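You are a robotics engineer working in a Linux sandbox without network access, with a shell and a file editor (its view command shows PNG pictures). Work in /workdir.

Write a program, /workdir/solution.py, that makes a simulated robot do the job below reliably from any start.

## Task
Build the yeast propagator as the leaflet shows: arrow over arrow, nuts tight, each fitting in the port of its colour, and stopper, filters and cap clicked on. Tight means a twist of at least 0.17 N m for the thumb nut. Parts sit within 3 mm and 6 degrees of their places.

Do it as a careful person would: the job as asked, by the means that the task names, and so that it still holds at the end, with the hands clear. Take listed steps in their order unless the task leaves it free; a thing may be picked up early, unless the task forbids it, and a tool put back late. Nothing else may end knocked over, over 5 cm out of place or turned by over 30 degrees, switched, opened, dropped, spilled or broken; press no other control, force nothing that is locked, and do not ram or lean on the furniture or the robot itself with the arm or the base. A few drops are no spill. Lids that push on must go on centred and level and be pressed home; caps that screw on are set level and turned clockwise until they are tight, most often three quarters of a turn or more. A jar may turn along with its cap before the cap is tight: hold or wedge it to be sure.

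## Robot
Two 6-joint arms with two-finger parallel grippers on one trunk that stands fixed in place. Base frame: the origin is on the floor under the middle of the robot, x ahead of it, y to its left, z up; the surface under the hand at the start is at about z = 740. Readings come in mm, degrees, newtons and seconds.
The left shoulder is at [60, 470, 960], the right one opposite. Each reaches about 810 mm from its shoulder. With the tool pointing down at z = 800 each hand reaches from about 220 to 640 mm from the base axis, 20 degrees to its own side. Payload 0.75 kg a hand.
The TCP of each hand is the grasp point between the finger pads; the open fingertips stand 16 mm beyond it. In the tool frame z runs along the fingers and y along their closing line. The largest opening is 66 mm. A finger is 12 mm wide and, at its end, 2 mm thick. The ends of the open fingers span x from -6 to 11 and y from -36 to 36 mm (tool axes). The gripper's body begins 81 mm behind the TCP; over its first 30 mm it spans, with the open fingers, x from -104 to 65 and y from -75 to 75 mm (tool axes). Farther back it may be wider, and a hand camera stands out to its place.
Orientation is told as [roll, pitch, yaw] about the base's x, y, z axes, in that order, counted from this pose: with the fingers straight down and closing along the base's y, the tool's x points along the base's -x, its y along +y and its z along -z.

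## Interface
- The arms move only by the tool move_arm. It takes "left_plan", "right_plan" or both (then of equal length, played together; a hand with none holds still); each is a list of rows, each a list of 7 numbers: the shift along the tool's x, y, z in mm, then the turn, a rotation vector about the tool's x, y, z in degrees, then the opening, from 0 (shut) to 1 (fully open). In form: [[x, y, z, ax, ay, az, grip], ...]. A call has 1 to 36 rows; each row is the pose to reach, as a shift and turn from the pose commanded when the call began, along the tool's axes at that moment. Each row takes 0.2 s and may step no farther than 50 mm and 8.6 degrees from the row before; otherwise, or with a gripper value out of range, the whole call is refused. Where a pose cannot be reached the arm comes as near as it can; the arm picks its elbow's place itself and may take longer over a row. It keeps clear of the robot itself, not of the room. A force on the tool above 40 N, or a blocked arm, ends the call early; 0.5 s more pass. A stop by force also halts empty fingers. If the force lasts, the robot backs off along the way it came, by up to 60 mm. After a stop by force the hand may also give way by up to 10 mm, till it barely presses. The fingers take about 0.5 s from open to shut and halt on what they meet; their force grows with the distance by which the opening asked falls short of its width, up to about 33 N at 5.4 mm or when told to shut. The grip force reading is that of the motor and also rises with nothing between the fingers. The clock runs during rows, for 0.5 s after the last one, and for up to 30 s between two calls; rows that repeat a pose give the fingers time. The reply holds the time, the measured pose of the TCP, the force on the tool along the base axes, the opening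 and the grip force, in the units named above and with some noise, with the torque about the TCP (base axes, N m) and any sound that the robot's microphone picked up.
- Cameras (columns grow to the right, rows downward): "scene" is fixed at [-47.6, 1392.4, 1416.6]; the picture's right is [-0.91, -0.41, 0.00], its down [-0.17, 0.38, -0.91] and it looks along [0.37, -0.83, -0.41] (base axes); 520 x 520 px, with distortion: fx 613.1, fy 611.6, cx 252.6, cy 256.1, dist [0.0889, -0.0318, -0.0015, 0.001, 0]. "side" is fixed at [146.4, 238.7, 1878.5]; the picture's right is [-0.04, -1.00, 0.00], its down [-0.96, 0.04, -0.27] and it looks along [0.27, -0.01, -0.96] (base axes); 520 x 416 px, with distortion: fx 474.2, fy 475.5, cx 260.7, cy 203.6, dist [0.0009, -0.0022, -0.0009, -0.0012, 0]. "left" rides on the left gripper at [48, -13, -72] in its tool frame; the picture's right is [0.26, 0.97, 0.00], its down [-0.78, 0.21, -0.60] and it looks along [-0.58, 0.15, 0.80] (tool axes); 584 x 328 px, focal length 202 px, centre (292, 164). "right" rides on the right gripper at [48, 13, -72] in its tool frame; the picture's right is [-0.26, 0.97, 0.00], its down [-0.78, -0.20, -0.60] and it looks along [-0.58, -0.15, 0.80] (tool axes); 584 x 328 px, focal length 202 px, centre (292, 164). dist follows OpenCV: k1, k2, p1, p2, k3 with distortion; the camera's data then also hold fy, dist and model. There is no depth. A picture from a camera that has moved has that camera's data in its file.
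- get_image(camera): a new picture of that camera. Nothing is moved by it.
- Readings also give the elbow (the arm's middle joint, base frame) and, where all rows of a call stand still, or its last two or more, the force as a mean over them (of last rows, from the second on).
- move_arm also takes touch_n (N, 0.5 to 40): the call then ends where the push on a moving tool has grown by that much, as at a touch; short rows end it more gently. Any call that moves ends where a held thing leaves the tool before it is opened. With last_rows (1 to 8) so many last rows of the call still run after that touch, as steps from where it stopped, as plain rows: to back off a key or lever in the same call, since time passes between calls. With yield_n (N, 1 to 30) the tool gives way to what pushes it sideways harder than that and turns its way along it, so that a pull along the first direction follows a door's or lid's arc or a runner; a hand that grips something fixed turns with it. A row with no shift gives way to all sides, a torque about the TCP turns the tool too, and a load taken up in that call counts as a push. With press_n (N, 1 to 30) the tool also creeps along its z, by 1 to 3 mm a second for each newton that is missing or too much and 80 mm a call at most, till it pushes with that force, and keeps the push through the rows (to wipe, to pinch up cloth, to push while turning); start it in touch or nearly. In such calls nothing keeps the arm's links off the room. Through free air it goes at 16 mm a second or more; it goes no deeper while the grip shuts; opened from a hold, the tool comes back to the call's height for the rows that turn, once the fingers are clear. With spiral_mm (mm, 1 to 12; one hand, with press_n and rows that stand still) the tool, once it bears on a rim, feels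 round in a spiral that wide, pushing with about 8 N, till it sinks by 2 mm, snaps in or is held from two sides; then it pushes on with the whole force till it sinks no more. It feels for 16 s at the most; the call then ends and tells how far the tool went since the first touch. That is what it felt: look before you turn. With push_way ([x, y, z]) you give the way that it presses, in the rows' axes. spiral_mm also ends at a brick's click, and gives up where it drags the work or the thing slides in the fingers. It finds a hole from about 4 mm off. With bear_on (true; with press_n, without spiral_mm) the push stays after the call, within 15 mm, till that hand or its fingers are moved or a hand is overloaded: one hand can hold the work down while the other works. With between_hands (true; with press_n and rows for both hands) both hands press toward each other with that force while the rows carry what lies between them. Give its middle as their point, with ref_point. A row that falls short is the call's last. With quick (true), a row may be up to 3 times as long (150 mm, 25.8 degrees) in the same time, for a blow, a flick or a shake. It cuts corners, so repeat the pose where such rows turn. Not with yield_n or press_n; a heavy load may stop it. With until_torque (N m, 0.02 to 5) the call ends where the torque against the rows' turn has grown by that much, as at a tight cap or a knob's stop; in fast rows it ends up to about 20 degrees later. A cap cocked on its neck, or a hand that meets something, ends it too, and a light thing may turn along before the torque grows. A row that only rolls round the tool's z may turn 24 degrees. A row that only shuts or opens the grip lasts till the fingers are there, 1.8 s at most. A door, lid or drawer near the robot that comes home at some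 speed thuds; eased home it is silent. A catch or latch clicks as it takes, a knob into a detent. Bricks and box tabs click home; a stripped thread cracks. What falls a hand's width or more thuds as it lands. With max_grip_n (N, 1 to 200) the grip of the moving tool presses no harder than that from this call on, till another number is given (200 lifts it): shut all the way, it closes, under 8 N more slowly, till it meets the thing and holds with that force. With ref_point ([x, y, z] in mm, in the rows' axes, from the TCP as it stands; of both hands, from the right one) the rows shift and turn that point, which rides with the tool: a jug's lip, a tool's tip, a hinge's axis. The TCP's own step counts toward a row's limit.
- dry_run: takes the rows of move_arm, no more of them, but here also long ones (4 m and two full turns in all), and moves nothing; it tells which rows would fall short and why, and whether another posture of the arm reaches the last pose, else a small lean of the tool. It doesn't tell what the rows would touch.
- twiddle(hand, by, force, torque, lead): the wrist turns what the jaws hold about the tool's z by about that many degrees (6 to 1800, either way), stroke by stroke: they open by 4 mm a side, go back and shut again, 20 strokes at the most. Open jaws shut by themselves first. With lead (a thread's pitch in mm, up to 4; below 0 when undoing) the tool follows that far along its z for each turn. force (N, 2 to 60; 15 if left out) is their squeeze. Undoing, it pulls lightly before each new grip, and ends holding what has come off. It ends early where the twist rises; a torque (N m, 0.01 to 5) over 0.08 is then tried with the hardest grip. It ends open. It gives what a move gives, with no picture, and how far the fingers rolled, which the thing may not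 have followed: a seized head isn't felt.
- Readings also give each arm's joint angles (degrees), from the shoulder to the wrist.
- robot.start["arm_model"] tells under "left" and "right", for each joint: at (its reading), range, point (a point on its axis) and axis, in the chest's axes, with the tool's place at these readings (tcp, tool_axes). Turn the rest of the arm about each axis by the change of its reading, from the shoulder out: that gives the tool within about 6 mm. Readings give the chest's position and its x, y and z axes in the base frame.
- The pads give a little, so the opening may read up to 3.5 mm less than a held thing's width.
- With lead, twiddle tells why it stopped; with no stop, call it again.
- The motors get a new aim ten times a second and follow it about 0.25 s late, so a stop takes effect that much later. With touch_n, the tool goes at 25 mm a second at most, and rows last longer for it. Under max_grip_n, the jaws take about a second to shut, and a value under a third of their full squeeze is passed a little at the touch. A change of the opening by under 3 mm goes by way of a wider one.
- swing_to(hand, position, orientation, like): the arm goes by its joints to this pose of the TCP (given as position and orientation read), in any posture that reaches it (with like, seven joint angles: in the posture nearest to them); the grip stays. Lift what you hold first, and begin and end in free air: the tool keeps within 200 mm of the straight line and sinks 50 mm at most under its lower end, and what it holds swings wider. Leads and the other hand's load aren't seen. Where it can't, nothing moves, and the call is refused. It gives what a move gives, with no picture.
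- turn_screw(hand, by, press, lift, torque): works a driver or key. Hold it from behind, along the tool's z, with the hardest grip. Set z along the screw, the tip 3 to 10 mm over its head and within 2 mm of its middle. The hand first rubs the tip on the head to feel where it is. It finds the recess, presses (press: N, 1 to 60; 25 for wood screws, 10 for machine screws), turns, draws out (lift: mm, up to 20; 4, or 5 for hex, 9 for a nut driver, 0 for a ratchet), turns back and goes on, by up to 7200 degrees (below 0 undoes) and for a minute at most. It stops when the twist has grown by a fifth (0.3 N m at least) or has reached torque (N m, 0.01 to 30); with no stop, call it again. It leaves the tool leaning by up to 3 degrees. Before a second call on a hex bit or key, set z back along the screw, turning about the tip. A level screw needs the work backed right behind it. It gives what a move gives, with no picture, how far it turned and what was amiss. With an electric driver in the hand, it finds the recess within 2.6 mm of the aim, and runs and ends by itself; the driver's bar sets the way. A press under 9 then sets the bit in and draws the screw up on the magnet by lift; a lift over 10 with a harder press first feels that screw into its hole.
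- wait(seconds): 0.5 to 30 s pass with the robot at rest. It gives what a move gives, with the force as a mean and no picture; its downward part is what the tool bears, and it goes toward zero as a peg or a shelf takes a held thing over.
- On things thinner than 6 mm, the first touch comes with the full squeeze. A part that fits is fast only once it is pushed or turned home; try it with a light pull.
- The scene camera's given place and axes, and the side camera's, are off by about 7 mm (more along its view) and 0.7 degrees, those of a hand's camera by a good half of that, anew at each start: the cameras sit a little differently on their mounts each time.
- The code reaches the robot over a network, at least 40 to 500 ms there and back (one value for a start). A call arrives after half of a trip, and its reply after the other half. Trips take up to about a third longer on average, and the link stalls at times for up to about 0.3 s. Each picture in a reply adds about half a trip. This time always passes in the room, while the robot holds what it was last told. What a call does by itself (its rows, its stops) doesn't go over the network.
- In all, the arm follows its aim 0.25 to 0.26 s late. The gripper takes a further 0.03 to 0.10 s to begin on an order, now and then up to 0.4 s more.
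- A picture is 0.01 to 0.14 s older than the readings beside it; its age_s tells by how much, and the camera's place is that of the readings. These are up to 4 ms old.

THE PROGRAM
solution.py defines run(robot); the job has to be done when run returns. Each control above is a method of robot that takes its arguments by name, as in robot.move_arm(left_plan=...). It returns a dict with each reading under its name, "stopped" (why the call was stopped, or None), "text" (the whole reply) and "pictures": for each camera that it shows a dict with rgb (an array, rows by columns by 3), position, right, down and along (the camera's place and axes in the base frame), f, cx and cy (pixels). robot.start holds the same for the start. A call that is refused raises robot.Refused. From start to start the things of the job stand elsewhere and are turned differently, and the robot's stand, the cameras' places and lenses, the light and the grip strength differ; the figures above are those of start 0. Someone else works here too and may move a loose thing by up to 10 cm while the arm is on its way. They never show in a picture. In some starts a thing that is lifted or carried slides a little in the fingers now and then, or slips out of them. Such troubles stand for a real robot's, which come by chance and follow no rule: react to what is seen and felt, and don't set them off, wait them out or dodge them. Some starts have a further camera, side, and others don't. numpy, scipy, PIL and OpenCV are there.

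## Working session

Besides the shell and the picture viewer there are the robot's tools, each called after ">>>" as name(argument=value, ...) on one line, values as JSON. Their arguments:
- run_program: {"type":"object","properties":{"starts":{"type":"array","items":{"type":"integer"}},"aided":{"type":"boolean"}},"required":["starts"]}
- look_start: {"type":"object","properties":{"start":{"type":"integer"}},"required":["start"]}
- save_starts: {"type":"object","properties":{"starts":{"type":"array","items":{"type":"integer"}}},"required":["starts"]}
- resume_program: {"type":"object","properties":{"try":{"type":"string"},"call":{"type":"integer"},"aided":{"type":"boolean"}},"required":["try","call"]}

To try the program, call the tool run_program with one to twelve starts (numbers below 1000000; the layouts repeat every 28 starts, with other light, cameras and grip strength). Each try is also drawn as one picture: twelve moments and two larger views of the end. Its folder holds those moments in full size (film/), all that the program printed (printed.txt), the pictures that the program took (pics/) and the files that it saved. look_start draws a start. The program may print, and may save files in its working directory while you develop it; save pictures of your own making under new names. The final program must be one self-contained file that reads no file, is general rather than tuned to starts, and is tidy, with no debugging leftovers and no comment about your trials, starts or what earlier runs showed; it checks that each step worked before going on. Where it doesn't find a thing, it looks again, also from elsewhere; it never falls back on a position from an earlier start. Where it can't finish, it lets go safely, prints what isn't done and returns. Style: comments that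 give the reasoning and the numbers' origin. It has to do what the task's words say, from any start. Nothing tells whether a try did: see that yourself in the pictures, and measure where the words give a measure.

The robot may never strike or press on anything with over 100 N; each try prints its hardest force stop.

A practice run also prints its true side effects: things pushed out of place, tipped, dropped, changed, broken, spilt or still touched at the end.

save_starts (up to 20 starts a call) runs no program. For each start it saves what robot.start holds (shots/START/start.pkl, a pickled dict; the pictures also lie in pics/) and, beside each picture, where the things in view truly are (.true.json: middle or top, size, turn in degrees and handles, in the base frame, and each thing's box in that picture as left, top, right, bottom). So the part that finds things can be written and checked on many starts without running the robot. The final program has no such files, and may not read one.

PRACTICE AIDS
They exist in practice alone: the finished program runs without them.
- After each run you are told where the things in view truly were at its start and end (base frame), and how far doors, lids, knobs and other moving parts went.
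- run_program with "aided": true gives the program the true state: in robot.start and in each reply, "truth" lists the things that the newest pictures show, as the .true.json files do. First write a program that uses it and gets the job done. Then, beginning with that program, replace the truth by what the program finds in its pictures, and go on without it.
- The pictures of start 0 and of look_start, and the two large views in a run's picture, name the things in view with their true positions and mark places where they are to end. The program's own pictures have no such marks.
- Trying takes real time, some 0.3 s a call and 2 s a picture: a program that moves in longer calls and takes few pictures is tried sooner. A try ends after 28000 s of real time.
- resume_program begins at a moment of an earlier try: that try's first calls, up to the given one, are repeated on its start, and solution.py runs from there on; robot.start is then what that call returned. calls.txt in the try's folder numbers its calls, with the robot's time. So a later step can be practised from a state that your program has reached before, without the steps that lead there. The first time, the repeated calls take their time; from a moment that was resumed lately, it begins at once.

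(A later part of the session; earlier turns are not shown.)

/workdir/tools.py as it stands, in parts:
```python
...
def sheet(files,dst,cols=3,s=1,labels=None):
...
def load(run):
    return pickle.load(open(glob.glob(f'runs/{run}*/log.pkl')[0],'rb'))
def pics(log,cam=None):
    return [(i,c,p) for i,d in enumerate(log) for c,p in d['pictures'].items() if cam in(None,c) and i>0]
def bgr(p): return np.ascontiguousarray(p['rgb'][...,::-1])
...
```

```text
41 right go [ 260. -200. 1120.] err [  4.2   5.4 -10.9] [-0.8  0.8 -0. ] dq [-0.2  1.7  0.1  0.2 -0.7 -0.2] F [3.7, 5.6, 3.1] [0.14, -0.05, 0.03] w 65.7 0.0 None dt 1.5 t 61.2
img right 42 dt 0.8
1797927608.1883953

start 8: the program ran to its end; ended at 62 s after 42 calls; force stops 0; side effects: none; picture: runs/008_start8/film.png
truly, at the start (base frame, mm): propagator stand middle [522.0, 145.0, 821.0], turned -92.0 degrees; culture vessel middle [370.0, 364.0, 792.0], turned -90.0 degrees; baffle cage middle [335.0, -11.0, 782.0], turned -93.0 degrees; impeller middle [316.0, -123.0, 754.0], turned -90.0 degrees; impeller middle [295.0, -259.0, 754.0], turned -87.0 degrees; vessel gasket middle [354.0, 573.0, 746.0], turned -105.0 degrees; head plate middle [559.0, 429.0, 754.0], turned -92.0 degrees; acidity probe middle [648.0, -17.0, 820.0], turned -93.0 degrees; oxygen probe middle [646.0, -63.0, 820.0], turned -93.0 degrees; temperature probe middle [643.0, -109.0, 820.0], turned -93.0 degrees; air pipe middle [641.0, -155.0, 815.0], turned -93.0 degrees; sample pipe middle [639.0, -201.0, 815.0], turned -93.0 degrees; exhaust condenser middle [636.0, -247.0, 867.0], turned -93.0 degrees; thumb nut middle [402.0, -111.0, 752.0], turned -4.0 degrees; thumb nut middle [401.0, -212.0, 752.0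], turned -27.0 degrees; thumb nut middle [385.0, -272.0, 752.0], turned 18.0 degrees
truly, at the end (base frame, mm): propagator stand middle [522.0, 145.0, 821.0], turned -92.0 degrees; culture vessel middle [370.0, 364.0, 792.0], turned -90.0 degrees; baffle cage middle [335.0, -11.0, 782.0], turned -93.0 degrees; impeller middle [316.0, -123.0, 754.0], turned -90.0 degrees; impeller middle [295.0, -259.0, 754.0], turned -87.0 degrees; vessel gasket middle [354.0, 573.0, 746.0], turned -105.0 degrees; head plate middle [559.0, 429.0, 754.0], turned -92.0 degrees; acidity probe middle [648.0, -17.0, 820.0], turned -93.0 degrees; oxygen probe middle [646.0, -63.0, 820.0], turned -93.0 degrees; temperature probe middle [643.0, -109.0, 820.0], turned -93.0 degrees; air pipe middle [641.0, -155.0, 815.0], turned -93.0 degrees; sample pipe middle [639.0, -201.0, 815.0], turned -93.0 degrees; exhaust condenser middle [636.0, -247.0, 867.0], turned -93.0 degrees; thumb nut middle [402.0, -111.0, 752.0], turned -4.0 degrees; thumb nut middle [401.0, -212.0, 752.0], turned -27.0 degrees; thumb nut middle [385.0, -272.0, 752.0], turned 18.0 degrees
.5] [1.  1.  0.1] dq [ 0.1  0.4  1.  -0.1  0.1  0.1] F [-5.3, 5.5, -1.8] [-0.07, -0.12, -0.02] w 65.7 0.0 None dt 2.0 t 27.4
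img left 18 dt 1.3
19 left go [330. 120. 980.] err [  1.1  -1.  -14.5] [1.  1.  0.1] dq [ 0.1  1.7  0.2 -0.1 -0.5  0. ] F [3.7, -6.2, -0.1] [-0.13, -0.12, 0.02] w 65.7 0.0 None dt 1.5 t 29.9
img left 20 dt 1.1
21 left go [ 280.  350. 1120.] err [ 1.9 -0.9 -8.4] [ 0.9  1.4 -0.3] dq [-0.1  1.2  0.7  0.1 -0.2  0.3] F [0.9, -0.1, -1.9] [-0.06, -0.15, 0.0] w 65.7 0.0 None dt 2.3 t 32.8
img left 22 dt 1.8
23 right go [ 330. -150. 1020.] err [-2.2 -1.6 -6.5] [-0.7  0.4 -0.1] dq [ 0.2  0.1  1.1 -0.1 -0.3  0.2] F [-3.6, -4.4, -2.6] [0.18, -0.1, 0.01] w 66.1 0.1 None dt 1.7 t 34.7
img right 24 dt 1.2
25 right go [ 300. -300. 1000.] err [-0.6  0.  -5.8] [-0.8  1.1 -0.1] dq [0.1 1.1 0.1 0.  0.1 0.2] F [4.6, 4.0, 1.7] [-0.1, 0.14, -0.05] w 66.1 0.0 None dt 1.6 t 36.6
img right 26 dt 0.9
27 right go [ 400. -150.  980.] err [-2.3 -4.2 -7.3] [-0.9  0.9 -0.3] dq [-0.2  0.2  1.1 -0.1  0.   0.1] F [-5.6, -4.6, -0.8] [-0.14, 0.1, -0.02] w 66.1 0.0 None dt 2.2 t 39.9
img right 28 dt 1.7
29 right go [ 400. -150.  980.] err [-2.  -2.1 -7.3] [-0.8  0.8  0.2] dq [-0.1  0.4  0.7  0.1  0.  -0.4] F [-0.7, 0.0, 0.5] [-0.12, 0.03, 0.01] w 33.3 0.0 None dt 4.0 t 44.8
img right 30 dt 1.1
31 right go [ 540. -250.  990.] err [ -0.3  -1.7 -12. ] [-0.8  1.1 -0.2] dq [-0.   1.1  0.4 -0.4  0.   0.2] F [4.6, 2.8, 1.1] [-0.09, 0.17, 0.03] w 33.3 0.1 None dt 3.1 t 47.5
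img right 32 dt 1.0
33 right go [ 560.  -60. 1000.] err [ -4.7  -0.2 -11.5] [-1.1  1.4  0. ] dq [ 0.2  0.5  0.5 -0.2  0.8  0.3] F [-4.3, -2.9, 0.5] [-0.11, 0.15, 0.01] w 10.0 0.0 None dt 1.7 t 49.5
img right 34 dt 1.0
35 right go [ 440. -100.  990.] err [  0.1   0.7 -19.2] [-1.4  1.6 -0.1] dq [ 0.2  2.   0.1 -0.4 -0.1  0.2] F [5.4, 3.6, -1.7] [0.11, -0.17, -0.07] w 10.0 0.1 None dt 2.3 t 52.2
img right 36 dt 2.1
37 right go [ 440. -200.  990.] err [-2.4 -3.  -6.9] [-0.5  1.1  0.1] dq [-0.2  0.2  0.8  0.5 -0.1 -0.5] F [-3.9, -4.1, -0.4] [0.13, -0.05, 0.06] w 65.9 0.0 None dt 3.2 t 56.1
img right 38 dt 0.9
39 right go [ 380.   80. 1000.] err [ -0.9  -2.4 -10.9] [-1.   0.6 -0.3] dq [-0.   0.3  1.  -0.3 -0.2  0.4] F [-5.3, -7.9, -2.2] [0.16, -0.12, 0.04] w 65.9 0.0 None dt 2.5 t 59.2
img right 40 dt 1.9
41 right go [ 260. -200. 1120.] err [ 2.8  4.6 -8.4] [-0.8  0.7  0.1] dq [ 0.   1.6 -0.2  0.1 -0.2 -0.2] F [4.5, 5.9, 1.9] [0.11, -0.13, -0.04] w 65.9 0.0 None dt 1.8 t 61.7
img right 42 dt 1.1
1797927578.6905992

start 10: the program ran to its end; ended at 58 s after 42 calls; force stops 0; side effects: none; picture: runs/008_start10/film.png
truly, at the start (base frame, mm): propagator stand middle [490.0, 150.0, 821.0], turned -90.0 degrees; culture vessel middle [339.0, 350.0, 792.0], turned -97.0 degrees; baffle cage middle [333.0, -24.0, 782.0], turned -87.0 degrees; impeller middle [295.0, -165.0, 754.0], turned -89.0 degrees; impeller middle [320.0, -272.0, 754.0], turned -95.0 degrees; vessel gasket middle [345.0, 534.0, 746.0], turned -86.0 degrees; head plate middle [551.0, 380.0, 754.0], turned -97.0 degrees; acidity probe middle [652.0, -50.0, 820.0], turned -105.0 degrees; oxygen probe middle [640.0, -94.0, 820.0], turned -105.0 degrees; temperature probe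 middle [629.0, -139.0, 820.0], turned -105.0 degrees; air pipe middle [617.0, -183.0, 815.0], turned -105.0 degrees; sample pipe middle [605.0, -227.0, 815.0], turned -105.0 degrees; exhaust condenser middle [593.0, -272.0, 867.0], turned -105.0 degrees; thumb nut middle [382.0, -125.0, 752.0], turned -8.0 degrees; thumb nut middle [513.0, -180.0, 752.0], turned 8.0 degrees; thumb nut middle [391.0, -290.0, 752.0], turned -6.0 degrees
truly, at the end (base frame, mm): propagator stand middle [490.0, 150.0, 821.0], turned -90.0 degrees; culture vessel middle [339.0, 350.0, 792.0], turned -97.0 degrees; baffle cage middle [333.0, -24.0, 782.0], turned -87.0 degrees; impeller middle [295.0, -165.0, 754.0], turned -89.0 degrees; impeller middle [320.0, -272.0, 754.0], turned -95.0 degrees; vessel gasket middle [345.0, 534.0, 746.0], turned -86.0 degrees; head plate middle [551.0, 380.0, 754.0], turned -97.0 degrees; acidity probe middle [652.0, -50.0, 820.0], turned -105.0 degrees; oxygen probe middle [640.0, -94.0, 820.0], turned -105.0 degrees; temperature probe middle [629.0, -139.0, 820.0], turned -105.0 degrees; air pipe middle [617.0, -183.0, 815.0], turned -105.0 degrees; sample pipe middle [605.0, -227.0, 815.0], turned -105.0 degrees; exhaust condenser middle [593.0, -272.0, 867.0], turned -105.0 degrees; thumb nut middle [382.0, -125.0, 752.0], turned -8.0 degrees; thumb nut middle [513.0, -180.0, 752.0], turned 8.0 degrees; thumb nut middle [391.0, -290.0, 752.0], turned -6.0 degrees
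 0.7 0.2] dq [-0.1  0.1  1.7  0.2 -0.5 -0.2] F [-4.7, 5.7, -2.0] [-0.05, -0.12, -0.02] w 65.9 0.1 None dt 2.4 t 26.0
img left 18 dt 1.7
19 left go [330. 120. 980.] err [  1.2  -0.1 -13. ] [1.1 1.  0.2] dq [ 0.2  1.6  0.1 -0.1 -0.2  0. ] F [5.2, -6.6, -0.1] [-0.18, -0.07, 0.02] w 65.9 0.1 None dt 2.0 t 28.3
img left 20 dt 1.1
21 left go [ 280.  350. 1120.] err [-0.5 -1.1 -8.1] [ 0.8  1.5 -0.2] dq [-0.2  0.9  0.9  0.  -0.   0. ] F [0.6, -0.6, -2.6] [-0.13, -0.11, -0.01] w 65.9 0.0 None dt 2.4 t 31.1
img left 22 dt 1.4
23 right go [ 330. -150. 1020.] err [-2.9 -2.  -5.5] [-0.8  0.6  0.2] dq [ 0.2  0.1  0.9 -0.1  0.1  0. ] F [-3.3, -4.3, -1.9] [0.14, -0.07, 0.01] w 66.2 0.0 None dt 1.2 t 32.8
img right 24 dt 1.1
25 right go [ 300. -300. 1000.] err [-0.7 -2.2 -6.3] [-0.7  1.  -0.1] dq [-0.2  0.8  0.5  0.   0.  -0.2] F [3.8, 3.8, 1.2] [-0.13, 0.07, 0.01] w 66.2 0.0 None dt 1.5 t 34.5
img right 26 dt 1.0
27 right go [ 400. -150.  980.] err [-2.1 -5.  -6.9] [-1.   0.9 -0.2] dq [-0.2  0.2  1.  -0.2  0.2  0.1] F [-2.9, -3.5, -0.6] [-0.17, 0.1, -0.02] w 66.2 0.0 None dt 2.5 t 37.6
img right 28 dt 1.6
29 right go [ 400. -150.  980.] err [-0.7 -2.1 -6.9] [-0.8  0.6  0. ] dq [-0.1  0.5  0.5 -0.1 -0.1 -0.1] F [-0.5, -1.3, 0.5] [0.05, -0.04, 0.02] w 32.9 0.1 None dt 3.6 t 42.3
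img right 30 dt 0.8
31 right go [ 540. -250.  990.] err [-3.  -2.6 -7.9] [-0.7  1.1 -0.3] dq [-0.   0.3  0.7 -0.4  0.4  0.4] F [-1.5, -0.7, -0.1] [-0.16, 0.11, -0.02] w 32.9 0.1 None dt 1.9 t 44.8
img right 32 dt 1.6
33 right go [ 560.  -60. 1000.] err [ -2.2   1.3 -10.6] [-1.1  1.3  0. ] dq [ 0.2  1.  -0.6 -0.2  1.3  0.3] F [-6.4, -4.3, -0.5] [0.03, -0.01, -0.01] w 9.8 0.0 None dt 1.2 t 46.5
img right 34 dt 0.9
35 right go [ 440. -100.  990.] err [ -0.2  -0.5 -22.2] [-1.6  1.8 -0.4] dq [ 0.1  2.1  0.4 -0.4 -0.3  0.4] F [3.1, 1.9, -2.6] [0.09, -0.09, -0.1] w 9.8 0.0 None dt 1.9 t 49.0
img right 36 dt 0.9
37 right go [ 440. -200.  990.] err [-2.  -2.5 -6.1] [-0.6  0.8  0.1] dq [-0.1  0.2  0.7  0.2 -0.1 -0.2] F [-3.4, -4.0, -1.2] [0.1, -0.07, 0.09] w 66.2 0.0 None dt 3.3 t 52.7
img right 38 dt 1.2
39 right go [ 380.   80. 1000.] err [ -1.   -4.1 -10.2] [-1.   0.4 -0.1] dq [-0.  -0.2  1.8 -0.3 -0.6  0.1] F [-4.7, -7.2, -1.8] [0.1, -0.1, -0.01] w 66.2 0.0 None dt 1.8 t 55.6
img right 40 dt 0.9
41 right go [ 260. -200. 1120.] err [ 3.5  3.5 -8.3] [-0.6  0.7 -0.1] dq [-0.2  1.3  0.1  0.1 -0.5 -0.2] F [2.4, 4.8, 3.0] [0.15, -0.06, -0.01] w 66.2 0.1 None dt 1.9 t 57.9
img right 42 dt 1.2
1797927604.6740794

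start 12: the program ran to its end; ended at 64 s after 42 calls; force stops 0; side effects: none; picture: runs/008_start12/film.png
truly, at the start (base frame, mm): propagator stand middle [531.0, 241.0, 821.0], turned -82.0 degrees; culture vessel middle [330.0, 423.0, 792.0], turned -91.0 degrees; baffle cage middle [330.0, 95.0, 782.0], turned -108.0 degrees; impeller middle [330.0, -49.0, 754.0], turned -87.0 degrees; impeller middle [280.0, -164.0, 754.0], turned -86.0 degrees; vessel gasket middle [484.0, 695.0, 746.0], turned -95.0 degrees; head plate middle [554.0, 485.0, 754.0], turned -97.0 degrees; acidity probe middle [614.0, 20.0, 820.0], turned -102.0 degrees; oxygen probe middle [604.0, -25.0, 820.0], turned -102.0 degrees; temperature probe middle [595.0, -70.0, 820.0], turned -102.0 degrees; air pipe middle [585.0, -115.0, 815.0], turned -102.0 degrees; sample pipe middle [575.0, -160.0, 815.0], turned -102.0 degrees; exhaust condenser middle [565.0, -205.0, 867.0], turned -102.0 degrees; thumb nut middle [402.0, -29.0, 752.0], turned -10.0 degrees; thumb nut middle [392.0, -105.0, 752.0], turned 0.0 degrees; thumb nut middle [337.0, -160.0, 752.0], turned -17.0 degrees
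truly, at the end (base frame, mm): propagator stand middle [531.0, 241.0, 821.0], turned -82.0 degrees; culture vessel middle [330.0, 423.0, 792.0], turned -91.0 degrees; baffle cage middle [330.0, 95.0, 782.0], turned -108.0 degrees; impeller middle [330.0, -49.0, 754.0], turned -87.0 degrees; impeller middle [280.0, -164.0, 754.0], turned -86.0 degrees; vessel gasket middle [484.0, 695.0, 746.0], turned -95.0 degrees; head plate middle [554.0, 485.0, 754.0], turned -97.0 degrees; acidity probe middle [614.0, 20.0, 820.0], turned -102.0 degrees; oxygen probe middle [604.0, -25.0, 820.0], turned -102.0 degrees; temperature probe middle [595.0, -70.0, 820.0], turned -102.0 degrees; air pipe middle [585.0, -115.0, 815.0], turned -102.0 degrees; sample pipe middle [575.0, -160.0, 815.0], turned -102.0 degrees; exhaust condenser middle [565.0, -205.0, 867.0], turned -102.0 degrees; thumb nut middle [402.0, -29.0, 752.0], turned -10.0 degrees; thumb nut middle [392.0, -105.0, 752.0], turned 0.0 degrees; thumb nut middle [337.0, -160.0, 752.0], turned -17.0 degrees
[0.8 0.4 0.3] dq [-0.1 -0.   1.2  0.4 -0.3 -0.3] F [-3.8, 5.3, -2.3] [-0.08, -0.14, 0.02] w 65.6 0.1 None dt 2.4 t 28.3
img left 18 dt 1.3
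19 left go [330. 120. 980.] err [ -0.2   2.1 -15.4] [1.1 1.3 0.2] dq [ 0.3  1.3  1.1 -0.3 -0.7  0.2] F [4.3, -5.3, -1.4] [-0.13, -0.05, 0.0] w 65.6 0.1 None dt 1.6 t 30.9
img left 20 dt 0.8
21 left go [ 280.  350. 1120.] err [ 1.4 -0.6 -7.2] [ 0.6  1.3 -0.2] dq [ 0.1  1.   0.6 -0.1 -0.1  0.3] F [0.8, -0.2, -2.6] [-0.07, -0.18, 0.0] w 65.6 0.1 None dt 2.5 t 33.9
img left 22 dt 1.4
23 right go [ 330. -150. 1020.] err [-1.4 -0.8 -6. ] [-0.8  0.7  0.1] dq [0.1 0.5 0.4 0.  0.1 0. ] F [-3.9, -3.9, -2.3] [0.08, -0.1, 0.0] w 65.9 0.0 None dt 1.2 t 35.9
img right 24 dt 1.0
25 right go [ 300. -300. 1000.] err [-0.3  1.1 -5.9] [-0.8  0.9 -0. ] dq [ 0.3  1.2  0.  -0.1  0.1  0.2] F [4.6, 3.4, 0.7] [-0.09, 0.12, -0.05] w 65.9 0.1 None dt 1.4 t 37.9
img right 26 dt 0.8
27 right go [ 400. -150.  980.] err [-1.2 -4.1 -6.6] [-0.8  0.9 -0.3] dq [-0.3  0.3  0.8 -0.   0.1  0. ] F [-3.7, -3.9, -1.1] [-0.07, -0.01, -0.01] w 65.9 0.0 None dt 2.4 t 41.4
img right 28 dt 1.4
29 right go [ 400. -150.  980.] err [-1.1 -1.8 -6.9] [-0.7  0.7  0.2] dq [-0.1  0.5  0.6 -0.  -0.1 -0.3] F [-0.2, -0.3, 0.4] [0.07, -0.03, 0.05] w 33.0 0.1 None dt 2.6 t 46.4
img right 30 dt 1.2
31 right go [ 540. -250.  990.] err [ -1.9  -0.8 -10.5] [-0.9  1.3 -0.4] dq [ 0.2  0.9  0.3 -0.7  0.4  0.8] F [-0.2, -0.8, 0.1] [-0.11, 0.15, 0.0] w 33.0 0.1 None dt 1.6 t 49.2
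img right 32 dt 0.7
33 right go [ 560.  -60. 1000.] err [ -3.   -1.5 -14.8] [-1.2  1.5  0.1] dq [ 0.   0.7  0.8  0.1  0.4 -0.2] F [-5.2, -5.2, -0.3] [-0.07, 0.13, -0.03] w 10.1 0.0 None dt 1.0 t 51.2
img right 34 dt 0.8
35 right go [ 440. -100.  990.] err [  0.3  -0.8 -20.4] [-1.5  1.6 -0.1] dq [-0.   2.1  0.2 -0.3 -0.1  0. ] F [3.6, 2.7, -1.2] [0.03, -0.15, -0.05] w 10.1 0.0 None dt 1.7 t 54.0
img right 36 dt 1.0
37 right go [ 440. -200.  990.] err [-2.3 -2.4 -7.5] [-0.6  1.   0.1] dq [-0.2  0.3  0.7  0.4 -0.1 -0.3] F [-3.4, -4.2, -0.2] [0.01, 0.03, -0.07] w 66.1 0.1 None dt 2.2 t 58.0
img right 38 dt 1.2
39 right go [ 380.   80. 1000.] err [ -1.1  -3.3 -12.1] [-1.1  0.5  0. ] dq [-0.1  0.   1.7  0.  -0.6 -0.2] F [-3.6, -7.6, -3.0] [0.07, -0.08, -0.01] w 66.1 0.1 None dt 1.8 t 61.2
img right 40 dt 0.8
41 right go [ 260. -200. 1120.] err [ 2.6  1.  -7.1] [-0.8  0.7  0. ] dq [-0.3  1.   0.3 -0.  -0.1 -0.3] F [2.2, 2.6, 1.3] [0.19, -0.06, 0.05] w 66.1 0.0 None dt 1.4 t 63.9
img right 42 dt 1.2
1797927639.5375547

start 22: the program ran to its end; ended at 64 s after 42 calls; force stops 0; side effects: none; picture: runs/008_start22/film.png
truly, at the start (base frame, mm): propagator stand middle [526.0, 336.0, 821.0], turned -89.0 degrees; culture vessel middle [330.0, 521.0, 792.0], turned -96.0 degrees; baffle cage middle [332.0, 223.0, 782.0], turned -87.0 degrees; impeller middle [297.0, 48.0, 754.0], turned -117.0 degrees; impeller middle [292.0, -50.0, 754.0], turned -78.0 degrees; vessel gasket middle [336.0, 712.0, 746.0], turned -80.0 degrees; head plate middle [542.0, 643.0, 754.0], turned -95.0 degrees; acidity probe middle [619.0, 158.0, 820.0], turned -101.0 degrees; oxygen probe middle [611.0, 113.0, 820.0], turned -101.0 degrees; temperature probe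 middle [602.0, 67.0, 820.0], turned -101.0 degrees; air pipe middle [594.0, 22.0, 815.0], turned -101.0 degrees; sample pipe middle [585.0, -23.0, 815.0], turned -101.0 degrees; exhaust condenser middle [577.0, -68.0, 867.0], turned -101.0 degrees; thumb nut middle [379.0, 64.0, 752.0], turned 10.0 degrees; thumb nut middle [307.0, 116.0, 752.0], turned 18.0 degrees; thumb nut middle [377.0, -76.0, 752.0], turned 14.0 degrees
truly, at the end (base frame, mm): propagator stand middle [526.0, 336.0, 821.0], turned -89.0 degrees; culture vessel middle [330.0, 521.0, 792.0], turned -96.0 degrees; baffle cage middle [332.0, 223.0, 782.0], turned -87.0 degrees; impeller middle [297.0, 48.0, 754.0], turned -117.0 degrees; impeller middle [292.0, -50.0, 754.0], turned -78.0 degrees; vessel gasket middle [336.0, 712.0, 746.0], turned -80.0 degrees; head plate middle [542.0, 643.0, 754.0], turned -95.0 degrees; acidity probe middle [619.0, 158.0, 820.0], turned -101.0 degrees; oxygen probe middle [611.0, 113.0, 820.0], turned -101.0 degrees; temperature probe middle [602.0, 67.0, 820.0], turned -101.0 degrees; air pipe middle [594.0, 22.0, 815.0], turned -101.0 degrees; sample pipe middle [585.0, -23.0, 815.0], turned -101.0 degrees; exhaust condenser middle [577.0, -68.0, 867.0], turned -101.0 degrees; thumb nut middle [379.0, 64.0, 752.0], turned 10.0 degrees; thumb nut middle [307.0, 116.0, 752.0], turned 18.0 degrees; thumb nut middle [377.0, -76.0, 752.0], turned 14.0 degrees
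0.7  0.8 -0.1] dq [-0.1 -0.1  1.7  0.  -0.6  0. ] F [-4.2, 6.6, -1.1] [-0.1, -0.16, -0.02] w 66.2 0.0 None dt 2.2 t 28.4
img left 18 dt 1.4
19 left go [330. 120. 980.] err [ -0.5  -0.7 -14. ] [0.9 1.  0.3] dq [-0.   1.6  0.4 -0.2 -0.5 -0.2] F [4.7, -5.5, -0.5] [-0.17, -0.1, -0.01] w 66.2 0.1 None dt 2.3 t 31.0
img left 20 dt 0.9
21 left go [ 280.  350. 1120.] err [-1.4  0.5 -6.5] [ 0.9  1.4 -0.4] dq [-0.2  0.6  0.9  0.2  0.2  0.3] F [0.8, -0.5, -3.1] [-0.08, -0.16, 0.01] w 66.2 0.0 None dt 2.5 t 34.0
img left 22 dt 1.5
23 right go [ 330. -150. 1020.] err [-1.   0.4 -3.6] [-0.8  0.8 -0.1] dq [ 0.1  0.8 -0.4  0.1  0.8  0.2] F [-4.4, -5.4, -2.3] [0.1, -0.13, 0.0] w 66.2 0.1 None dt 1.5 t 36.0
img right 24 dt 0.9
25 right go [ 300. -300. 1000.] err [ 1.8  1.1 -7.3] [-0.8  0.9 -0. ] dq [-0.   1.6 -0.1 -0.1 -0.2 -0.1] F [3.6, 3.0, 0.2] [-0.01, 0.02, 0.0] w 66.2 0.0 None dt 1.6 t 38.0
img right 26 dt 1.0
27 right go [ 400. -150.  980.] err [-2.1 -5.3 -7.8] [-0.9  0.9 -0.4] dq [-0.3  0.2  1.2 -0.1  0.   0.2] F [-4.0, -3.5, 0.0] [-0.15, 0.05, 0.03] w 66.2 0.1 None dt 2.3 t 41.4
img right 28 dt 1.7
29 right go [ 400. -150.  980.] err [-2.7 -2.1 -7.1] [-0.9  0.8 -0.1] dq [ 0.   0.4  0.8 -0.1  0.   0.2] F [-4.0, -4.5, -1.6] [0.0, -0.02, 0.02] w 33.3 0.1 None dt 3.9 t 46.4
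img right 30 dt 1.1
31 right go [ 540. -250.  990.] err [-2.6 -0.1 -8. ] [-0.7  0.8 -0.2] dq [ 0.4  0.4  0.7 -0.8 -0.1  0.8] F [-1.7, -0.1, 1.8] [-0.1, 0.1, 0.02] w 33.3 0.0 None dt 3.0 t 49.2
img right 32 dt 1.1
33 right go [ 560.  -60. 1000.] err [ -7.2  -0.6 -13.4] [-1.   1.5  0.1] dq [ 0.4 -0.   1.7 -0.3  0.1  0.6] F [-5.1, -4.5, -1.0] [-0.13, 0.09, -0.04] w 10.1 0.1 None dt 1.9 t 51.4
img right 34 dt 1.3
35 right go [ 440. -100.  990.] err [ -0.6  -1.2 -20.2] [-1.4  1.2 -0.2] dq [ 0.1  1.6  1.1 -0.4 -0.8 -0.2] F [6.9, 5.1, 0.3] [0.02, -0.17, -0.05] w 10.1 0.0 None dt 2.4 t 54.2
img right 36 dt 2.5
37 right go [ 440. -200.  990.] err [-1.7 -3.1 -7.9] [-0.2  0.8 -0. ] dq [-0.3  0.2  1.1  0.4 -0.6 -0.1] F [-4.1, -4.8, -1.3] [0.16, -0.02, 0.06] w 65.3 0.0 None dt 3.4 t 58.1
img right 38 dt 1.1
39 right go [ 380.   80. 1000.] err [  1.1  -4.2 -11.6] [-0.9  0.4  0. ] dq [-0.3  0.1  1.6  0.1 -0.7 -0.4] F [-4.9, -8.2, -1.4] [0.11, -0.15, 0.01] w 65.3 0.0 None dt 2.6 t 61.3
img right 40 dt 1.8
41 right go [ 260. -200. 1120.] err [  3.1   4.9 -10.1] [-0.9  0.7  0. ] dq [ 0.   1.6  0.1 -0.  -0.6 -0.1] F [3.2, 5.5, 1.7] [0.16, -0.03, 0.0] w 65.3 0.1 None dt 2.3 t 64.0
img right 42 dt 0.9
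1797927577.9374695

start 23: the program ran to its end; ended at 60 s after 42 calls; force stops 0; side effects: none; picture: runs/008_start23/film.png
truly, at the start (base frame, mm): propagator stand middle [530.0, 243.0, 821.0], turned -96.0 degrees; culture vessel middle [323.0, 458.0, 792.0], turned -93.0 degrees; baffle cage middle [336.0, 120.0, 782.0], turned -89.0 degrees; impeller middle [311.0, -36.0, 754.0], turned -78.0 degrees; impeller middle [318.0, -174.0, 754.0], turned -105.0 degrees; vessel gasket middle [336.0, 651.0, 746.0], turned -100.0 degrees; head plate middle [559.0, 509.0, 754.0], turned -94.0 degrees; acidity probe middle [584.0, 79.0, 820.0], turned -91.0 degrees; oxygen probe middle [583.0, 33.0, 820.0], turned -91.0 degrees; temperature probe middle [582.0, -13.0, 820.0], turned -91.0 degrees; air pipe middle [582.0, -59.0, 815.0], turned -91.0 degrees; sample pipe middle [581.0, -105.0, 815.0], turned -91.0 degrees; exhaust condenser middle [580.0, -151.0, 867.0], turned -91.0 degrees; thumb nut middle [432.0, -57.0, 752.0], turned -6.0 degrees; thumb nut middle [384.0, 2.0, 752.0], turned -13.0 degrees; thumb nut middle [377.0, -94.0, 752.0], turned -27.0 degrees
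truly, at the end (base frame, mm): propagator stand middle [530.0, 243.0, 821.0], turned -96.0 degrees; culture vessel middle [323.0, 458.0, 792.0], turned -93.0 degrees; baffle cage middle [336.0, 120.0, 782.0], turned -89.0 degrees; impeller middle [311.0, -36.0, 754.0], turned -78.0 degrees; impeller middle [318.0, -174.0, 754.0], turned -105.0 degrees; vessel gasket middle [336.0, 651.0, 746.0], turned -100.0 degrees; head plate middle [559.0, 509.0, 754.0], turned -94.0 degrees; acidity probe middle [584.0, 79.0, 820.0], turned -91.0 degrees; oxygen probe middle [583.0, 33.0, 820.0], turned -91.0 degrees; temperature probe middle [582.0, -13.0, 820.0], turned -91.0 degrees; air pipe middle [582.0, -59.0, 815.0], turned -91.0 degrees; sample pipe middle [581.0, -105.0, 815.0], turned -91.0 degrees; exhaust condenser middle [580.0, -151.0, 867.0], turned -91.0 degrees; thumb nut middle [432.0, -57.0, 752.0], turned -6.0 degrees; thumb nut middle [384.0, 2.0, 752.0], turned -13.0 degrees; thumb nut middle [377.0, -94.0, 752.0], turned -27.0 degrees
 2.5 -10.8] [ 0.9  0.8 -0. ] dq [-0.1  0.3  1.1  0.2 -0.2 -0.1] F [-5.5, 6.3, -1.0] [-0.1, -0.1, 0.02] w 66.0 0.1 None dt 2.2 t 26.7
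img left 18 dt 1.2
19 left go [330. 120. 980.] err [  0.7  -0.9 -13.4] [1.2 1.  0.4] dq [-0.   1.8 -0.1  0.1 -0.1 -0.3] F [2.9, -4.8, -0.4] [-0.14, -0.06, 0.02] w 66.0 0.0 None dt 2.2 t 29.1
img left 20 dt 0.9
21 left go [ 280.  350. 1120.] err [ 1.2 -0.9 -9.4] [ 0.9  1.6 -0.4] dq [-0.1  1.1  0.9  0.1 -0.3  0.4] F [-0.8, 0.0, -2.4] [-0.1, -0.13, 0.0] w 66.0 0.0 None dt 2.3 t 31.9
img left 22 dt 1.5
23 right go [ 330. -150. 1020.] err [-5.5 -4.3 -6.1] [-0.7  0.6  0.3] dq [ 0.2 -0.6  2.   0.  -0.4 -0.1] F [-3.4, -4.6, -1.2] [0.04, -0.01, 0.01] w 66.1 0.0 None dt 1.7 t 33.7
img right 24 dt 0.9
25 right go [ 300. -300. 1000.] err [-1.6  1.  -4.2] [-0.7  1.   0.2] dq [0.3 0.9 0.  0.  0.4 0.1] F [2.7, 3.5, 1.1] [-0.09, 0.08, 0.03] w 66.1 0.1 None dt 1.5 t 35.5
img right 26 dt 1.2
27 right go [ 400. -150.  980.] err [-2.3 -4.3 -7.2] [-1.1  0.8 -0.3] dq [-0.1  0.3  0.9 -0.3  0.3  0.2] F [-2.9, -3.2, -0.7] [-0.15, 0.08, 0.06] w 66.1 0.1 None dt 2.8 t 38.7
img right 28 dt 1.5
29 right go [ 400. -150.  980.] err [-1.4 -2.  -7.4] [-0.8  0.8  0.1] dq [-0.1  0.5  0.6  0.1  0.  -0.3] F [0.7, 0.0, 1.7] [-0.08, 0.14, 0.02] w 33.1 0.0 None dt 4.1 t 43.5
img right 30 dt 1.2
31 right go [ 540. -250.  990.] err [-0.6 -1.5 -9.6] [-0.7  1.2 -0.3] dq [-0.   0.9  0.1 -0.2  0.4  0.3] F [1.6, -0.1, 1.3] [-0.1, 0.18, 0.0] w 33.1 0.0 None dt 2.3 t 46.1
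img right 32 dt 1.7
33 right go [ 560.  -60. 1000.] err [ -4.2  -2.5 -10.6] [-1.3  1.3  0. ] dq [ 0.1  0.2  0.9 -0.2  0.8  0.1] F [-5.1, -4.0, -0.1] [-0.17, 0.12, 0.01] w 9.8 0.0 None dt 1.9 t 47.9
img right 34 dt 1.3
35 right go [ 440. -100.  990.] err [ -0.5  -1.4 -19.6] [-1.5  1.9  0.1] dq [-0.   2.   0.2 -0.2  0.3  0. ] F [1.0, 0.9, -2.7] [0.05, -0.14, -0.1] w 9.8 0.1 None dt 2.2 t 50.5
img right 36 dt 1.5
37 right go [ 440. -200.  990.] err [-2.1 -2.9 -8.3] [-0.5  0.6 -0. ] dq [-0.2  0.2  1.2  0.1 -0.6  0. ] F [-3.0, -4.3, -1.4] [0.19, -0.02, 0.11] w 66.0 0.0 None dt 3.4 t 54.3
img right 38 dt 1.4
39 right go [ 380.   80. 1000.] err [ -0.2  -2.3 -10.7] [-1.   0.4 -0. ] dq [-0.1  0.4  0.8 -0.1 -0.1 -0.2] F [-3.5, -8.3, -1.7] [0.14, -0.1, -0.02] w 66.0 0.1 None dt 2.6 t 57.4
img right 40 dt 1.1
41 right go [ 260. -200. 1120.] err [ 3.5  3.9 -7.9] [-0.7  0.6  0. ] dq [-0.1  1.4 -0.1 -0.  -0.4 -0.1] F [3.9, 5.4, 2.2] [0.16, -0.1, -0.01] w 66.0 0.1 None dt 1.8 t 59.8
img right 42 dt 1.4
1797927577.9343061

start 24: the program ran to its end; ended at 60 s after 42 calls; force stops 0; side effects: none; picture: runs/008_start24/film.png
truly, at the start (base frame, mm): propagator stand middle [526.0, 242.0, 821.0], turned -91.0 degrees; culture vessel middle [334.0, 337.0, 792.0], turned -87.0 degrees; baffle cage middle [338.0, 159.0, 782.0], turned -86.0 degrees; impeller middle [303.0, 14.0, 754.0], turned -114.0 degrees; impeller middle [304.0, -136.0, 754.0], turned -116.0 degrees; vessel gasket middle [340.0, 610.0, 746.0], turned -104.0 degrees; head plate middle [557.0, 538.0, 754.0], turned -90.0 degrees; acidity probe middle [600.0, 17.0, 820.0], turned -98.0 degrees; oxygen probe middle [594.0, -28.0, 820.0], turned -98.0 degrees; temperature probe middle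 [587.0, -74.0, 820.0], turned -98.0 degrees; air pipe middle [581.0, -119.0, 815.0], turned -98.0 degrees; sample pipe middle [574.0, -165.0, 815.0], turned -98.0 degrees; exhaust condenser middle [567.0, -211.0, 867.0], turned -98.0 degrees; thumb nut middle [377.0, 3.0, 752.0], turned 22.0 degrees; thumb nut middle [386.0, -51.0, 752.0], turned 39.0 degrees; thumb nut middle [380.0, -130.0, 752.0], turned 21.0 degrees
truly, at the end (base frame, mm): propagator stand middle [526.0, 242.0, 821.0], turned -91.0 degrees; culture vessel middle [334.0, 337.0, 792.0], turned -87.0 degrees; baffle cage middle [338.0, 159.0, 782.0], turned -86.0 degrees; impeller middle [303.0, 14.0, 754.0], turned -114.0 degrees; impeller middle [304.0, -136.0, 754.0], turned -116.0 degrees; vessel gasket middle [340.0, 610.0, 746.0], turned -104.0 degrees; head plate middle [557.0, 538.0, 754.0], turned -90.0 degrees; acidity probe middle [600.0, 17.0, 820.0], turned -98.0 degrees; oxygen probe middle [594.0, -28.0, 820.0], turned -98.0 degrees; temperature probe middle [587.0, -74.0, 820.0], turned -98.0 degrees; air pipe middle [581.0, -119.0, 815.0], turned -98.0 degrees; sample pipe middle [574.0, -165.0, 815.0], turned -98.0 degrees; exhaust condenser middle [567.0, -211.0, 867.0], turned -98.0 degrees; thumb nut middle [377.0, 3.0, 752.0], turned 22.0 degrees; thumb nut middle [386.0, -51.0, 752.0], turned 39.0 degrees; thumb nut middle [380.0, -130.0, 752.0], turned 21.0 degrees
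] [0.7 0.7 0. ] dq [ 0.   0.1  1.2  0.1 -0.2 -0.1] F [-4.9, 4.8, -1.1] [-0.05, -0.16, -0.01] w 65.7 0.0 None dt 2.4 t 26.6
img left 18 dt 1.1
19 left go [330. 120. 980.] err [  1.6   0.  -13.7] [1.3 1.  0.1] dq [ 0.2  1.8  0.  -0.  -0.1  0.1] F [4.7, -5.8, -0.5] [-0.12, -0.07, 0.04] w 65.7 0.1 None dt 2.0 t 29.1
img left 20 dt 1.1
21 left go [ 280.  350. 1120.] err [ 1.5 -0.9 -7.7] [ 0.8  1.5 -0.4] dq [-0.1  1.2  0.5  0.   0.1  0.4] F [0.6, -0.7, -2.9] [-0.06, -0.16, 0.02] w 65.7 0.2 None dt 2.4 t 31.9
img left 22 dt 1.7
23 right go [ 330. -150. 1020.] err [-3.8 -1.  -7.7] [-0.6  0.7 -0. ] dq [ 0.3  0.2  1.2  0.2 -0.3  0.2] F [-3.6, -4.0, -2.4] [0.13, -0.08, 0.01] w 65.7 0.1 None dt 1.5 t 33.7
img right 24 dt 1.0
25 right go [ 300. -300. 1000.] err [ 0.   1.4 -5.1] [-0.6  0.8  0.1] dq [ 0.3  1.1 -0.1  0.   0.   0.1] F [2.3, 2.7, 0.9] [-0.03, 0.01, -0.01] w 65.7 0.1 None dt 1.5 t 35.5
img right 26 dt 0.9
27 right go [ 400. -150.  980.] err [-1.4 -3.8 -5.8] [-1.1  0.8 -0.5] dq [-0.1  0.4  0.5 -0.4  0.4  0.5] F [-4.1, -4.7, -1.3] [-0.07, 0.03, -0.03] w 65.7 0.1 None dt 2.1 t 38.7
img right 28 dt 1.8
29 right go [ 400. -150.  980.] err [-0.6 -1.3 -6.4] [-0.6  0.6  0.1] dq [-0.1  0.5  0.4 -0.  -0.1 -0.2] F [1.1, 0.8, 1.2] [-0.02, 0.07, 0.0] w 32.9 0.1 None dt 4.2 t 43.5
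img right 30 dt 1.2
31 right go [ 540. -250.  990.] err [-1.7 -0.8 -7.4] [-0.6  0.7 -0.1] dq [ 0.2  0.5  0.5 -0.5  0.   0.3] F [-0.1, 0.8, 0.9] [-0.1, 0.05, 0.04] w 32.9 0.0 None dt 2.3 t 46.1
img right 32 dt 1.8
33 right go [ 560.  -60. 1000.] err [ -3.   -1.9 -13. ] [-1.3  1.3  0.2] dq [ 0.   0.6  0.6 -0.   0.7 -0.2] F [-5.7, -5.6, -0.5] [-0.1, 0.04, 0.03] w 9.8 0.0 None dt 1.8 t 48.0
img right 34 dt 0.9
35 right go [ 440. -100.  990.] err [  0.    0.7 -18.7] [-1.3  1.5 -0.1] dq [ 0.2  1.9  0.2 -0.3 -0.3  0.1] F [6.9, 4.0, -1.6] [0.06, -0.04, -0.07] w 9.8 0.0 None dt 2.2 t 50.6
img right 36 dt 1.7
37 right go [ 440. -200.  990.] err [-2.4 -2.6 -7.5] [-0.6  0.9 -0.1] dq [-0.1  0.2  0.9  0.3 -0.2  0. ] F [-4.2, -3.9, -2.2] [0.05, -0.08, 0.06] w 65.8 0.1 None dt 2.8 t 54.4
img right 38 dt 1.3
39 right go [ 380.   80. 1000.] err [  1.4  -2.7 -10.8] [-1.1  0.7 -0.3] dq [-0.2  0.6  0.4 -0.1  0.2 -0. ] F [-4.3, -7.5, -1.6] [0.06, -0.11, 0.03] w 65.8 0.0 None dt 2.2 t 57.4
img right 40 dt 1.2
41 right go [ 260. -200. 1120.] err [ 1.2  4.3 -9.6] [-0.9  0.7 -0.1] dq [ 0.2  1.3  0.4 -0.  -0.6  0.2] F [4.4, 6.2, 2.4] [0.14, -0.02, -0.04] w 65.8 0.1 None dt 1.9 t 59.9
img right 42 dt 1.5
1797927578.333938

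start 26: the program ran to its end; ended at 60 s after 42 calls; force stops 0; side effects: none; picture: runs/008_start26/film.png
truly, at the start (base frame, mm): propagator stand middle [530.0, 141.0, 821.0], turned -82.0 degrees; culture vessel middle [331.0, 211.0, 792.0], turned -90.0 degrees; baffle cage middle [327.0, -7.0, 782.0], turned -90.0 degrees; impeller middle [301.0, -124.0, 754.0], turned -67.0 degrees; impeller middle [283.0, -229.0, 754.0], turned -88.0 degrees; vessel gasket middle [327.0, 448.0, 746.0], turned -95.0 degrees; head plate middle [553.0, 405.0, 754.0], turned -96.0 degrees; acidity probe middle [679.0, -50.0, 820.0], turned -112.0 degrees; oxygen probe middle [662.0, -93.0, 820.0], turned -112.0 degrees; temperature probe middle [645.0, -135.0, 820.0], turned -112.0 degrees; air pipe middle [628.0, -178.0, 815.0], turned -112.0 degrees; sample pipe middle [611.0, -221.0, 815.0], turned -112.0 degrees; exhaust condenser middle [594.0, -264.0, 867.0], turned -112.0 degrees; thumb nut middle [378.0, -114.0, 752.0], turned 3.0 degrees; thumb nut middle [514.0, -166.0, 752.0], turned -26.0 degrees; thumb nut middle [400.0, -229.0, 752.0], turned -35.0 degrees
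truly, at the end (base frame, mm): propagator stand middle [530.0, 141.0, 821.0], turned -82.0 degrees; culture vessel middle [331.0, 211.0, 792.0], turned -90.0 degrees; baffle cage middle [327.0, -7.0, 782.0], turned -90.0 degrees; impeller middle [301.0, -124.0, 754.0], turned -67.0 degrees; impeller middle [283.0, -229.0, 754.0], turned -88.0 degrees; vessel gasket middle [327.0, 448.0, 746.0], turned -95.0 degrees; head plate middle [553.0, 405.0, 754.0], turned -96.0 degrees; acidity probe middle [679.0, -50.0, 820.0], turned -112.0 degrees; oxygen probe middle [662.0, -93.0, 820.0], turned -112.0 degrees; temperature probe middle [645.0, -135.0, 820.0], turned -112.0 degrees; air pipe middle [628.0, -178.0, 815.0], turned -112.0 degrees; sample pipe middle [611.0, -221.0, 815.0], turned -112.0 degrees; exhaust condenser middle [594.0, -264.0, 867.0], turned -112.0 degrees; thumb nut middle [378.0, -114.0, 752.0], turned 3.0 degrees; thumb nut middle [514.0, -166.0, 752.0], turned -26.0 degrees; thumb nut middle [400.0, -229.0, 752.0], turned -35.0 degrees
11. ] [0.7 0.6 0.1] dq [-0.1 -0.1  1.9  0.2 -0.9 -0.2] F [-3.7, 5.7, -1.7] [-0.06, -0.15, 0.01] w 65.8 0.0 None dt 1.9 t 26.6
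img left 18 dt 1.2
19 left go [330. 120. 980.] err [  0.7  -0.1 -13.7] [1.3 0.9 0.3] dq [ 0.1  1.7  0.   0.1 -0.1 -0.2] F [4.1, -4.6, -0.6] [-0.14, -0.04, 0.03] w 65.8 0.0 None dt 1.9 t 29.0
img left 20 dt 0.8
21 left go [ 280.  350. 1120.] err [ 1.8 -2.2 -7.3] [ 0.7  1.2 -0.3] dq [-0.2  1.2  0.5  0.  -0.2  0.1] F [1.5, -2.3, -1.6] [-0.09, -0.08, -0.01] w 65.8 0.1 None dt 2.2 t 31.8
img left 22 dt 1.2
23 right go [ 330. -150. 1020.] err [ 2.5 -1.8 -7.3] [-0.6  0.6  0.3] dq [-0.4  0.7  0.3  0.1 -0.1 -0.7] F [-4.1, -5.4, -2.4] [0.13, -0.13, 0.01] w 65.9 0.0 None dt 1.1 t 33.5
img right 24 dt 0.8
25 right go [ 300. -300. 1000.] err [-2.1  1.9 -5.6] [-0.8  1.1 -0. ] dq [0.5 1.1 0.  0.  0.4 0.4] F [4.8, 3.3, 1.5] [-0.11, 0.06, 0.04] w 65.9 0.2 None dt 1.5 t 35.3
img right 26 dt 0.8
27 right go [ 400. -150.  980.] err [-1.4 -4.8 -7.3] [-1.   1.  -0.4] dq [-0.3  0.3  0.8 -0.   0.2  0.1] F [-4.2, -3.6, -1.5] [-0.17, 0.05, 0.01] w 65.9 0.0 None dt 2.3 t 38.5
img right 28 dt 1.5
29 right go [ 400. -150.  980.] err [-2.1 -1.5 -7.3] [-0.8  0.8  0.2] dq [ 0.   0.5  0.6  0.1  0.  -0.3] F [-2.1, -2.2, 0.2] [-0.03, 0.04, -0.03] w 33.0 0.0 None dt 3.6 t 43.3
img right 30 dt 0.8
31 right go [ 540. -250.  990.] err [ -0.9  -0.5 -10.6] [-0.7  0.8 -0.4] dq [ 0.2  0.8  0.6 -0.6 -0.3  0.7] F [2.6, 1.3, 1.4] [-0.07, 0.14, -0.03] w 33.0 0.0 None dt 1.6 t 45.9
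img right 32 dt 1.1
33 right go [ 560.  -60. 1000.] err [ -5.4  -0.5 -11.2] [-1.   1.4  0.1] dq [ 0.2  0.2  1.  -0.1  0.5  0.2] F [-6.2, -5.3, -0.1] [-0.06, 0.14, 0.02] w 9.6 0.1 None dt 1.3 t 47.7
img right 34 dt 0.7
35 right go [ 440. -100.  990.] err [ -1.3  -1.4 -22.4] [-1.4  1.9 -0.3] dq [-0.   1.8  1.  -0.1 -0.5  0. ] F [4.4, 2.6, 0.0] [0.03, 0.11, 0.05] w 9.6 0.0 None dt 1.8 t 50.3
img right 36 dt 1.1
37 right go [ 440. -200.  990.] err [-0.8 -2.9 -7.9] [-0.5  0.7  0.1] dq [-0.3  0.3  0.9  0.2 -0.5 -0.3] F [-4.6, -4.5, -1.2] [0.11, -0.02, 0.09] w 65.8 0.1 None dt 1.9 t 54.1
img right 38 dt 1.1
39 right go [ 380.   80. 1000.] err [ -1.3  -3.4 -12.5] [-1.3  0.7 -0.2] dq [-0.   0.2  1.3 -0.2 -0.1  0.1] F [-5.3, -9.0, -1.7] [0.11, -0.1, 0.01] w 65.8 0.1 None dt 1.6 t 57.1
img right 40 dt 0.8
41 right go [ 260. -200. 1120.] err [ 1.9  3.  -9. ] [-0.7  0.6 -0.1] dq [ 0.   1.   0.6  0.1 -0.7  0. ] F [3.5, 5.1, 2.2] [0.19, -0.06, 0.01] w 65.8 0.0 None dt 1.3 t 59.4
img right 42 dt 1.1
1797927634.310055
```

```bash
cd /workdir; for s in 0 1 2 3 7 8 10 12 22 23 24 26; do head -1 runs/008_start$s/printed.txt; done; python -c "
from tools import *
L=load('008_start7')
P=pics(L)
sheet([bgr(p) for i,c,p in P],'v/a.png',4,0.82,[f'{i} {c}' for i,c,p in P])
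"
```

```text
/workdir/runs/008_start0 True 1797927536.6594155 2
/workdir/runs/008_start1 True 1797927571.569285 2
/workdir/runs/008_start2 True 1797927534.5238943 2
/workdir/runs/008_start3 True 1797927571.678706 2
/workdir/runs/008_start7 True 1797927534.753185 2
/workdir/runs/008_start8 True 1797927504.6005268 2
/workdir/runs/008_start10 True 1797927533.0358436 2
/workdir/runs/008_start12 True 1797927573.8378472 2
/workdir/runs/008_start22 True 1797927503.3879342 2
/workdir/runs/008_start23 True 1797927503.7391117 2
/workdir/runs/008_start24 True 1797927504.1507936 2
/workdir/runs/008_start26 True 1797927570.2803814 2
```

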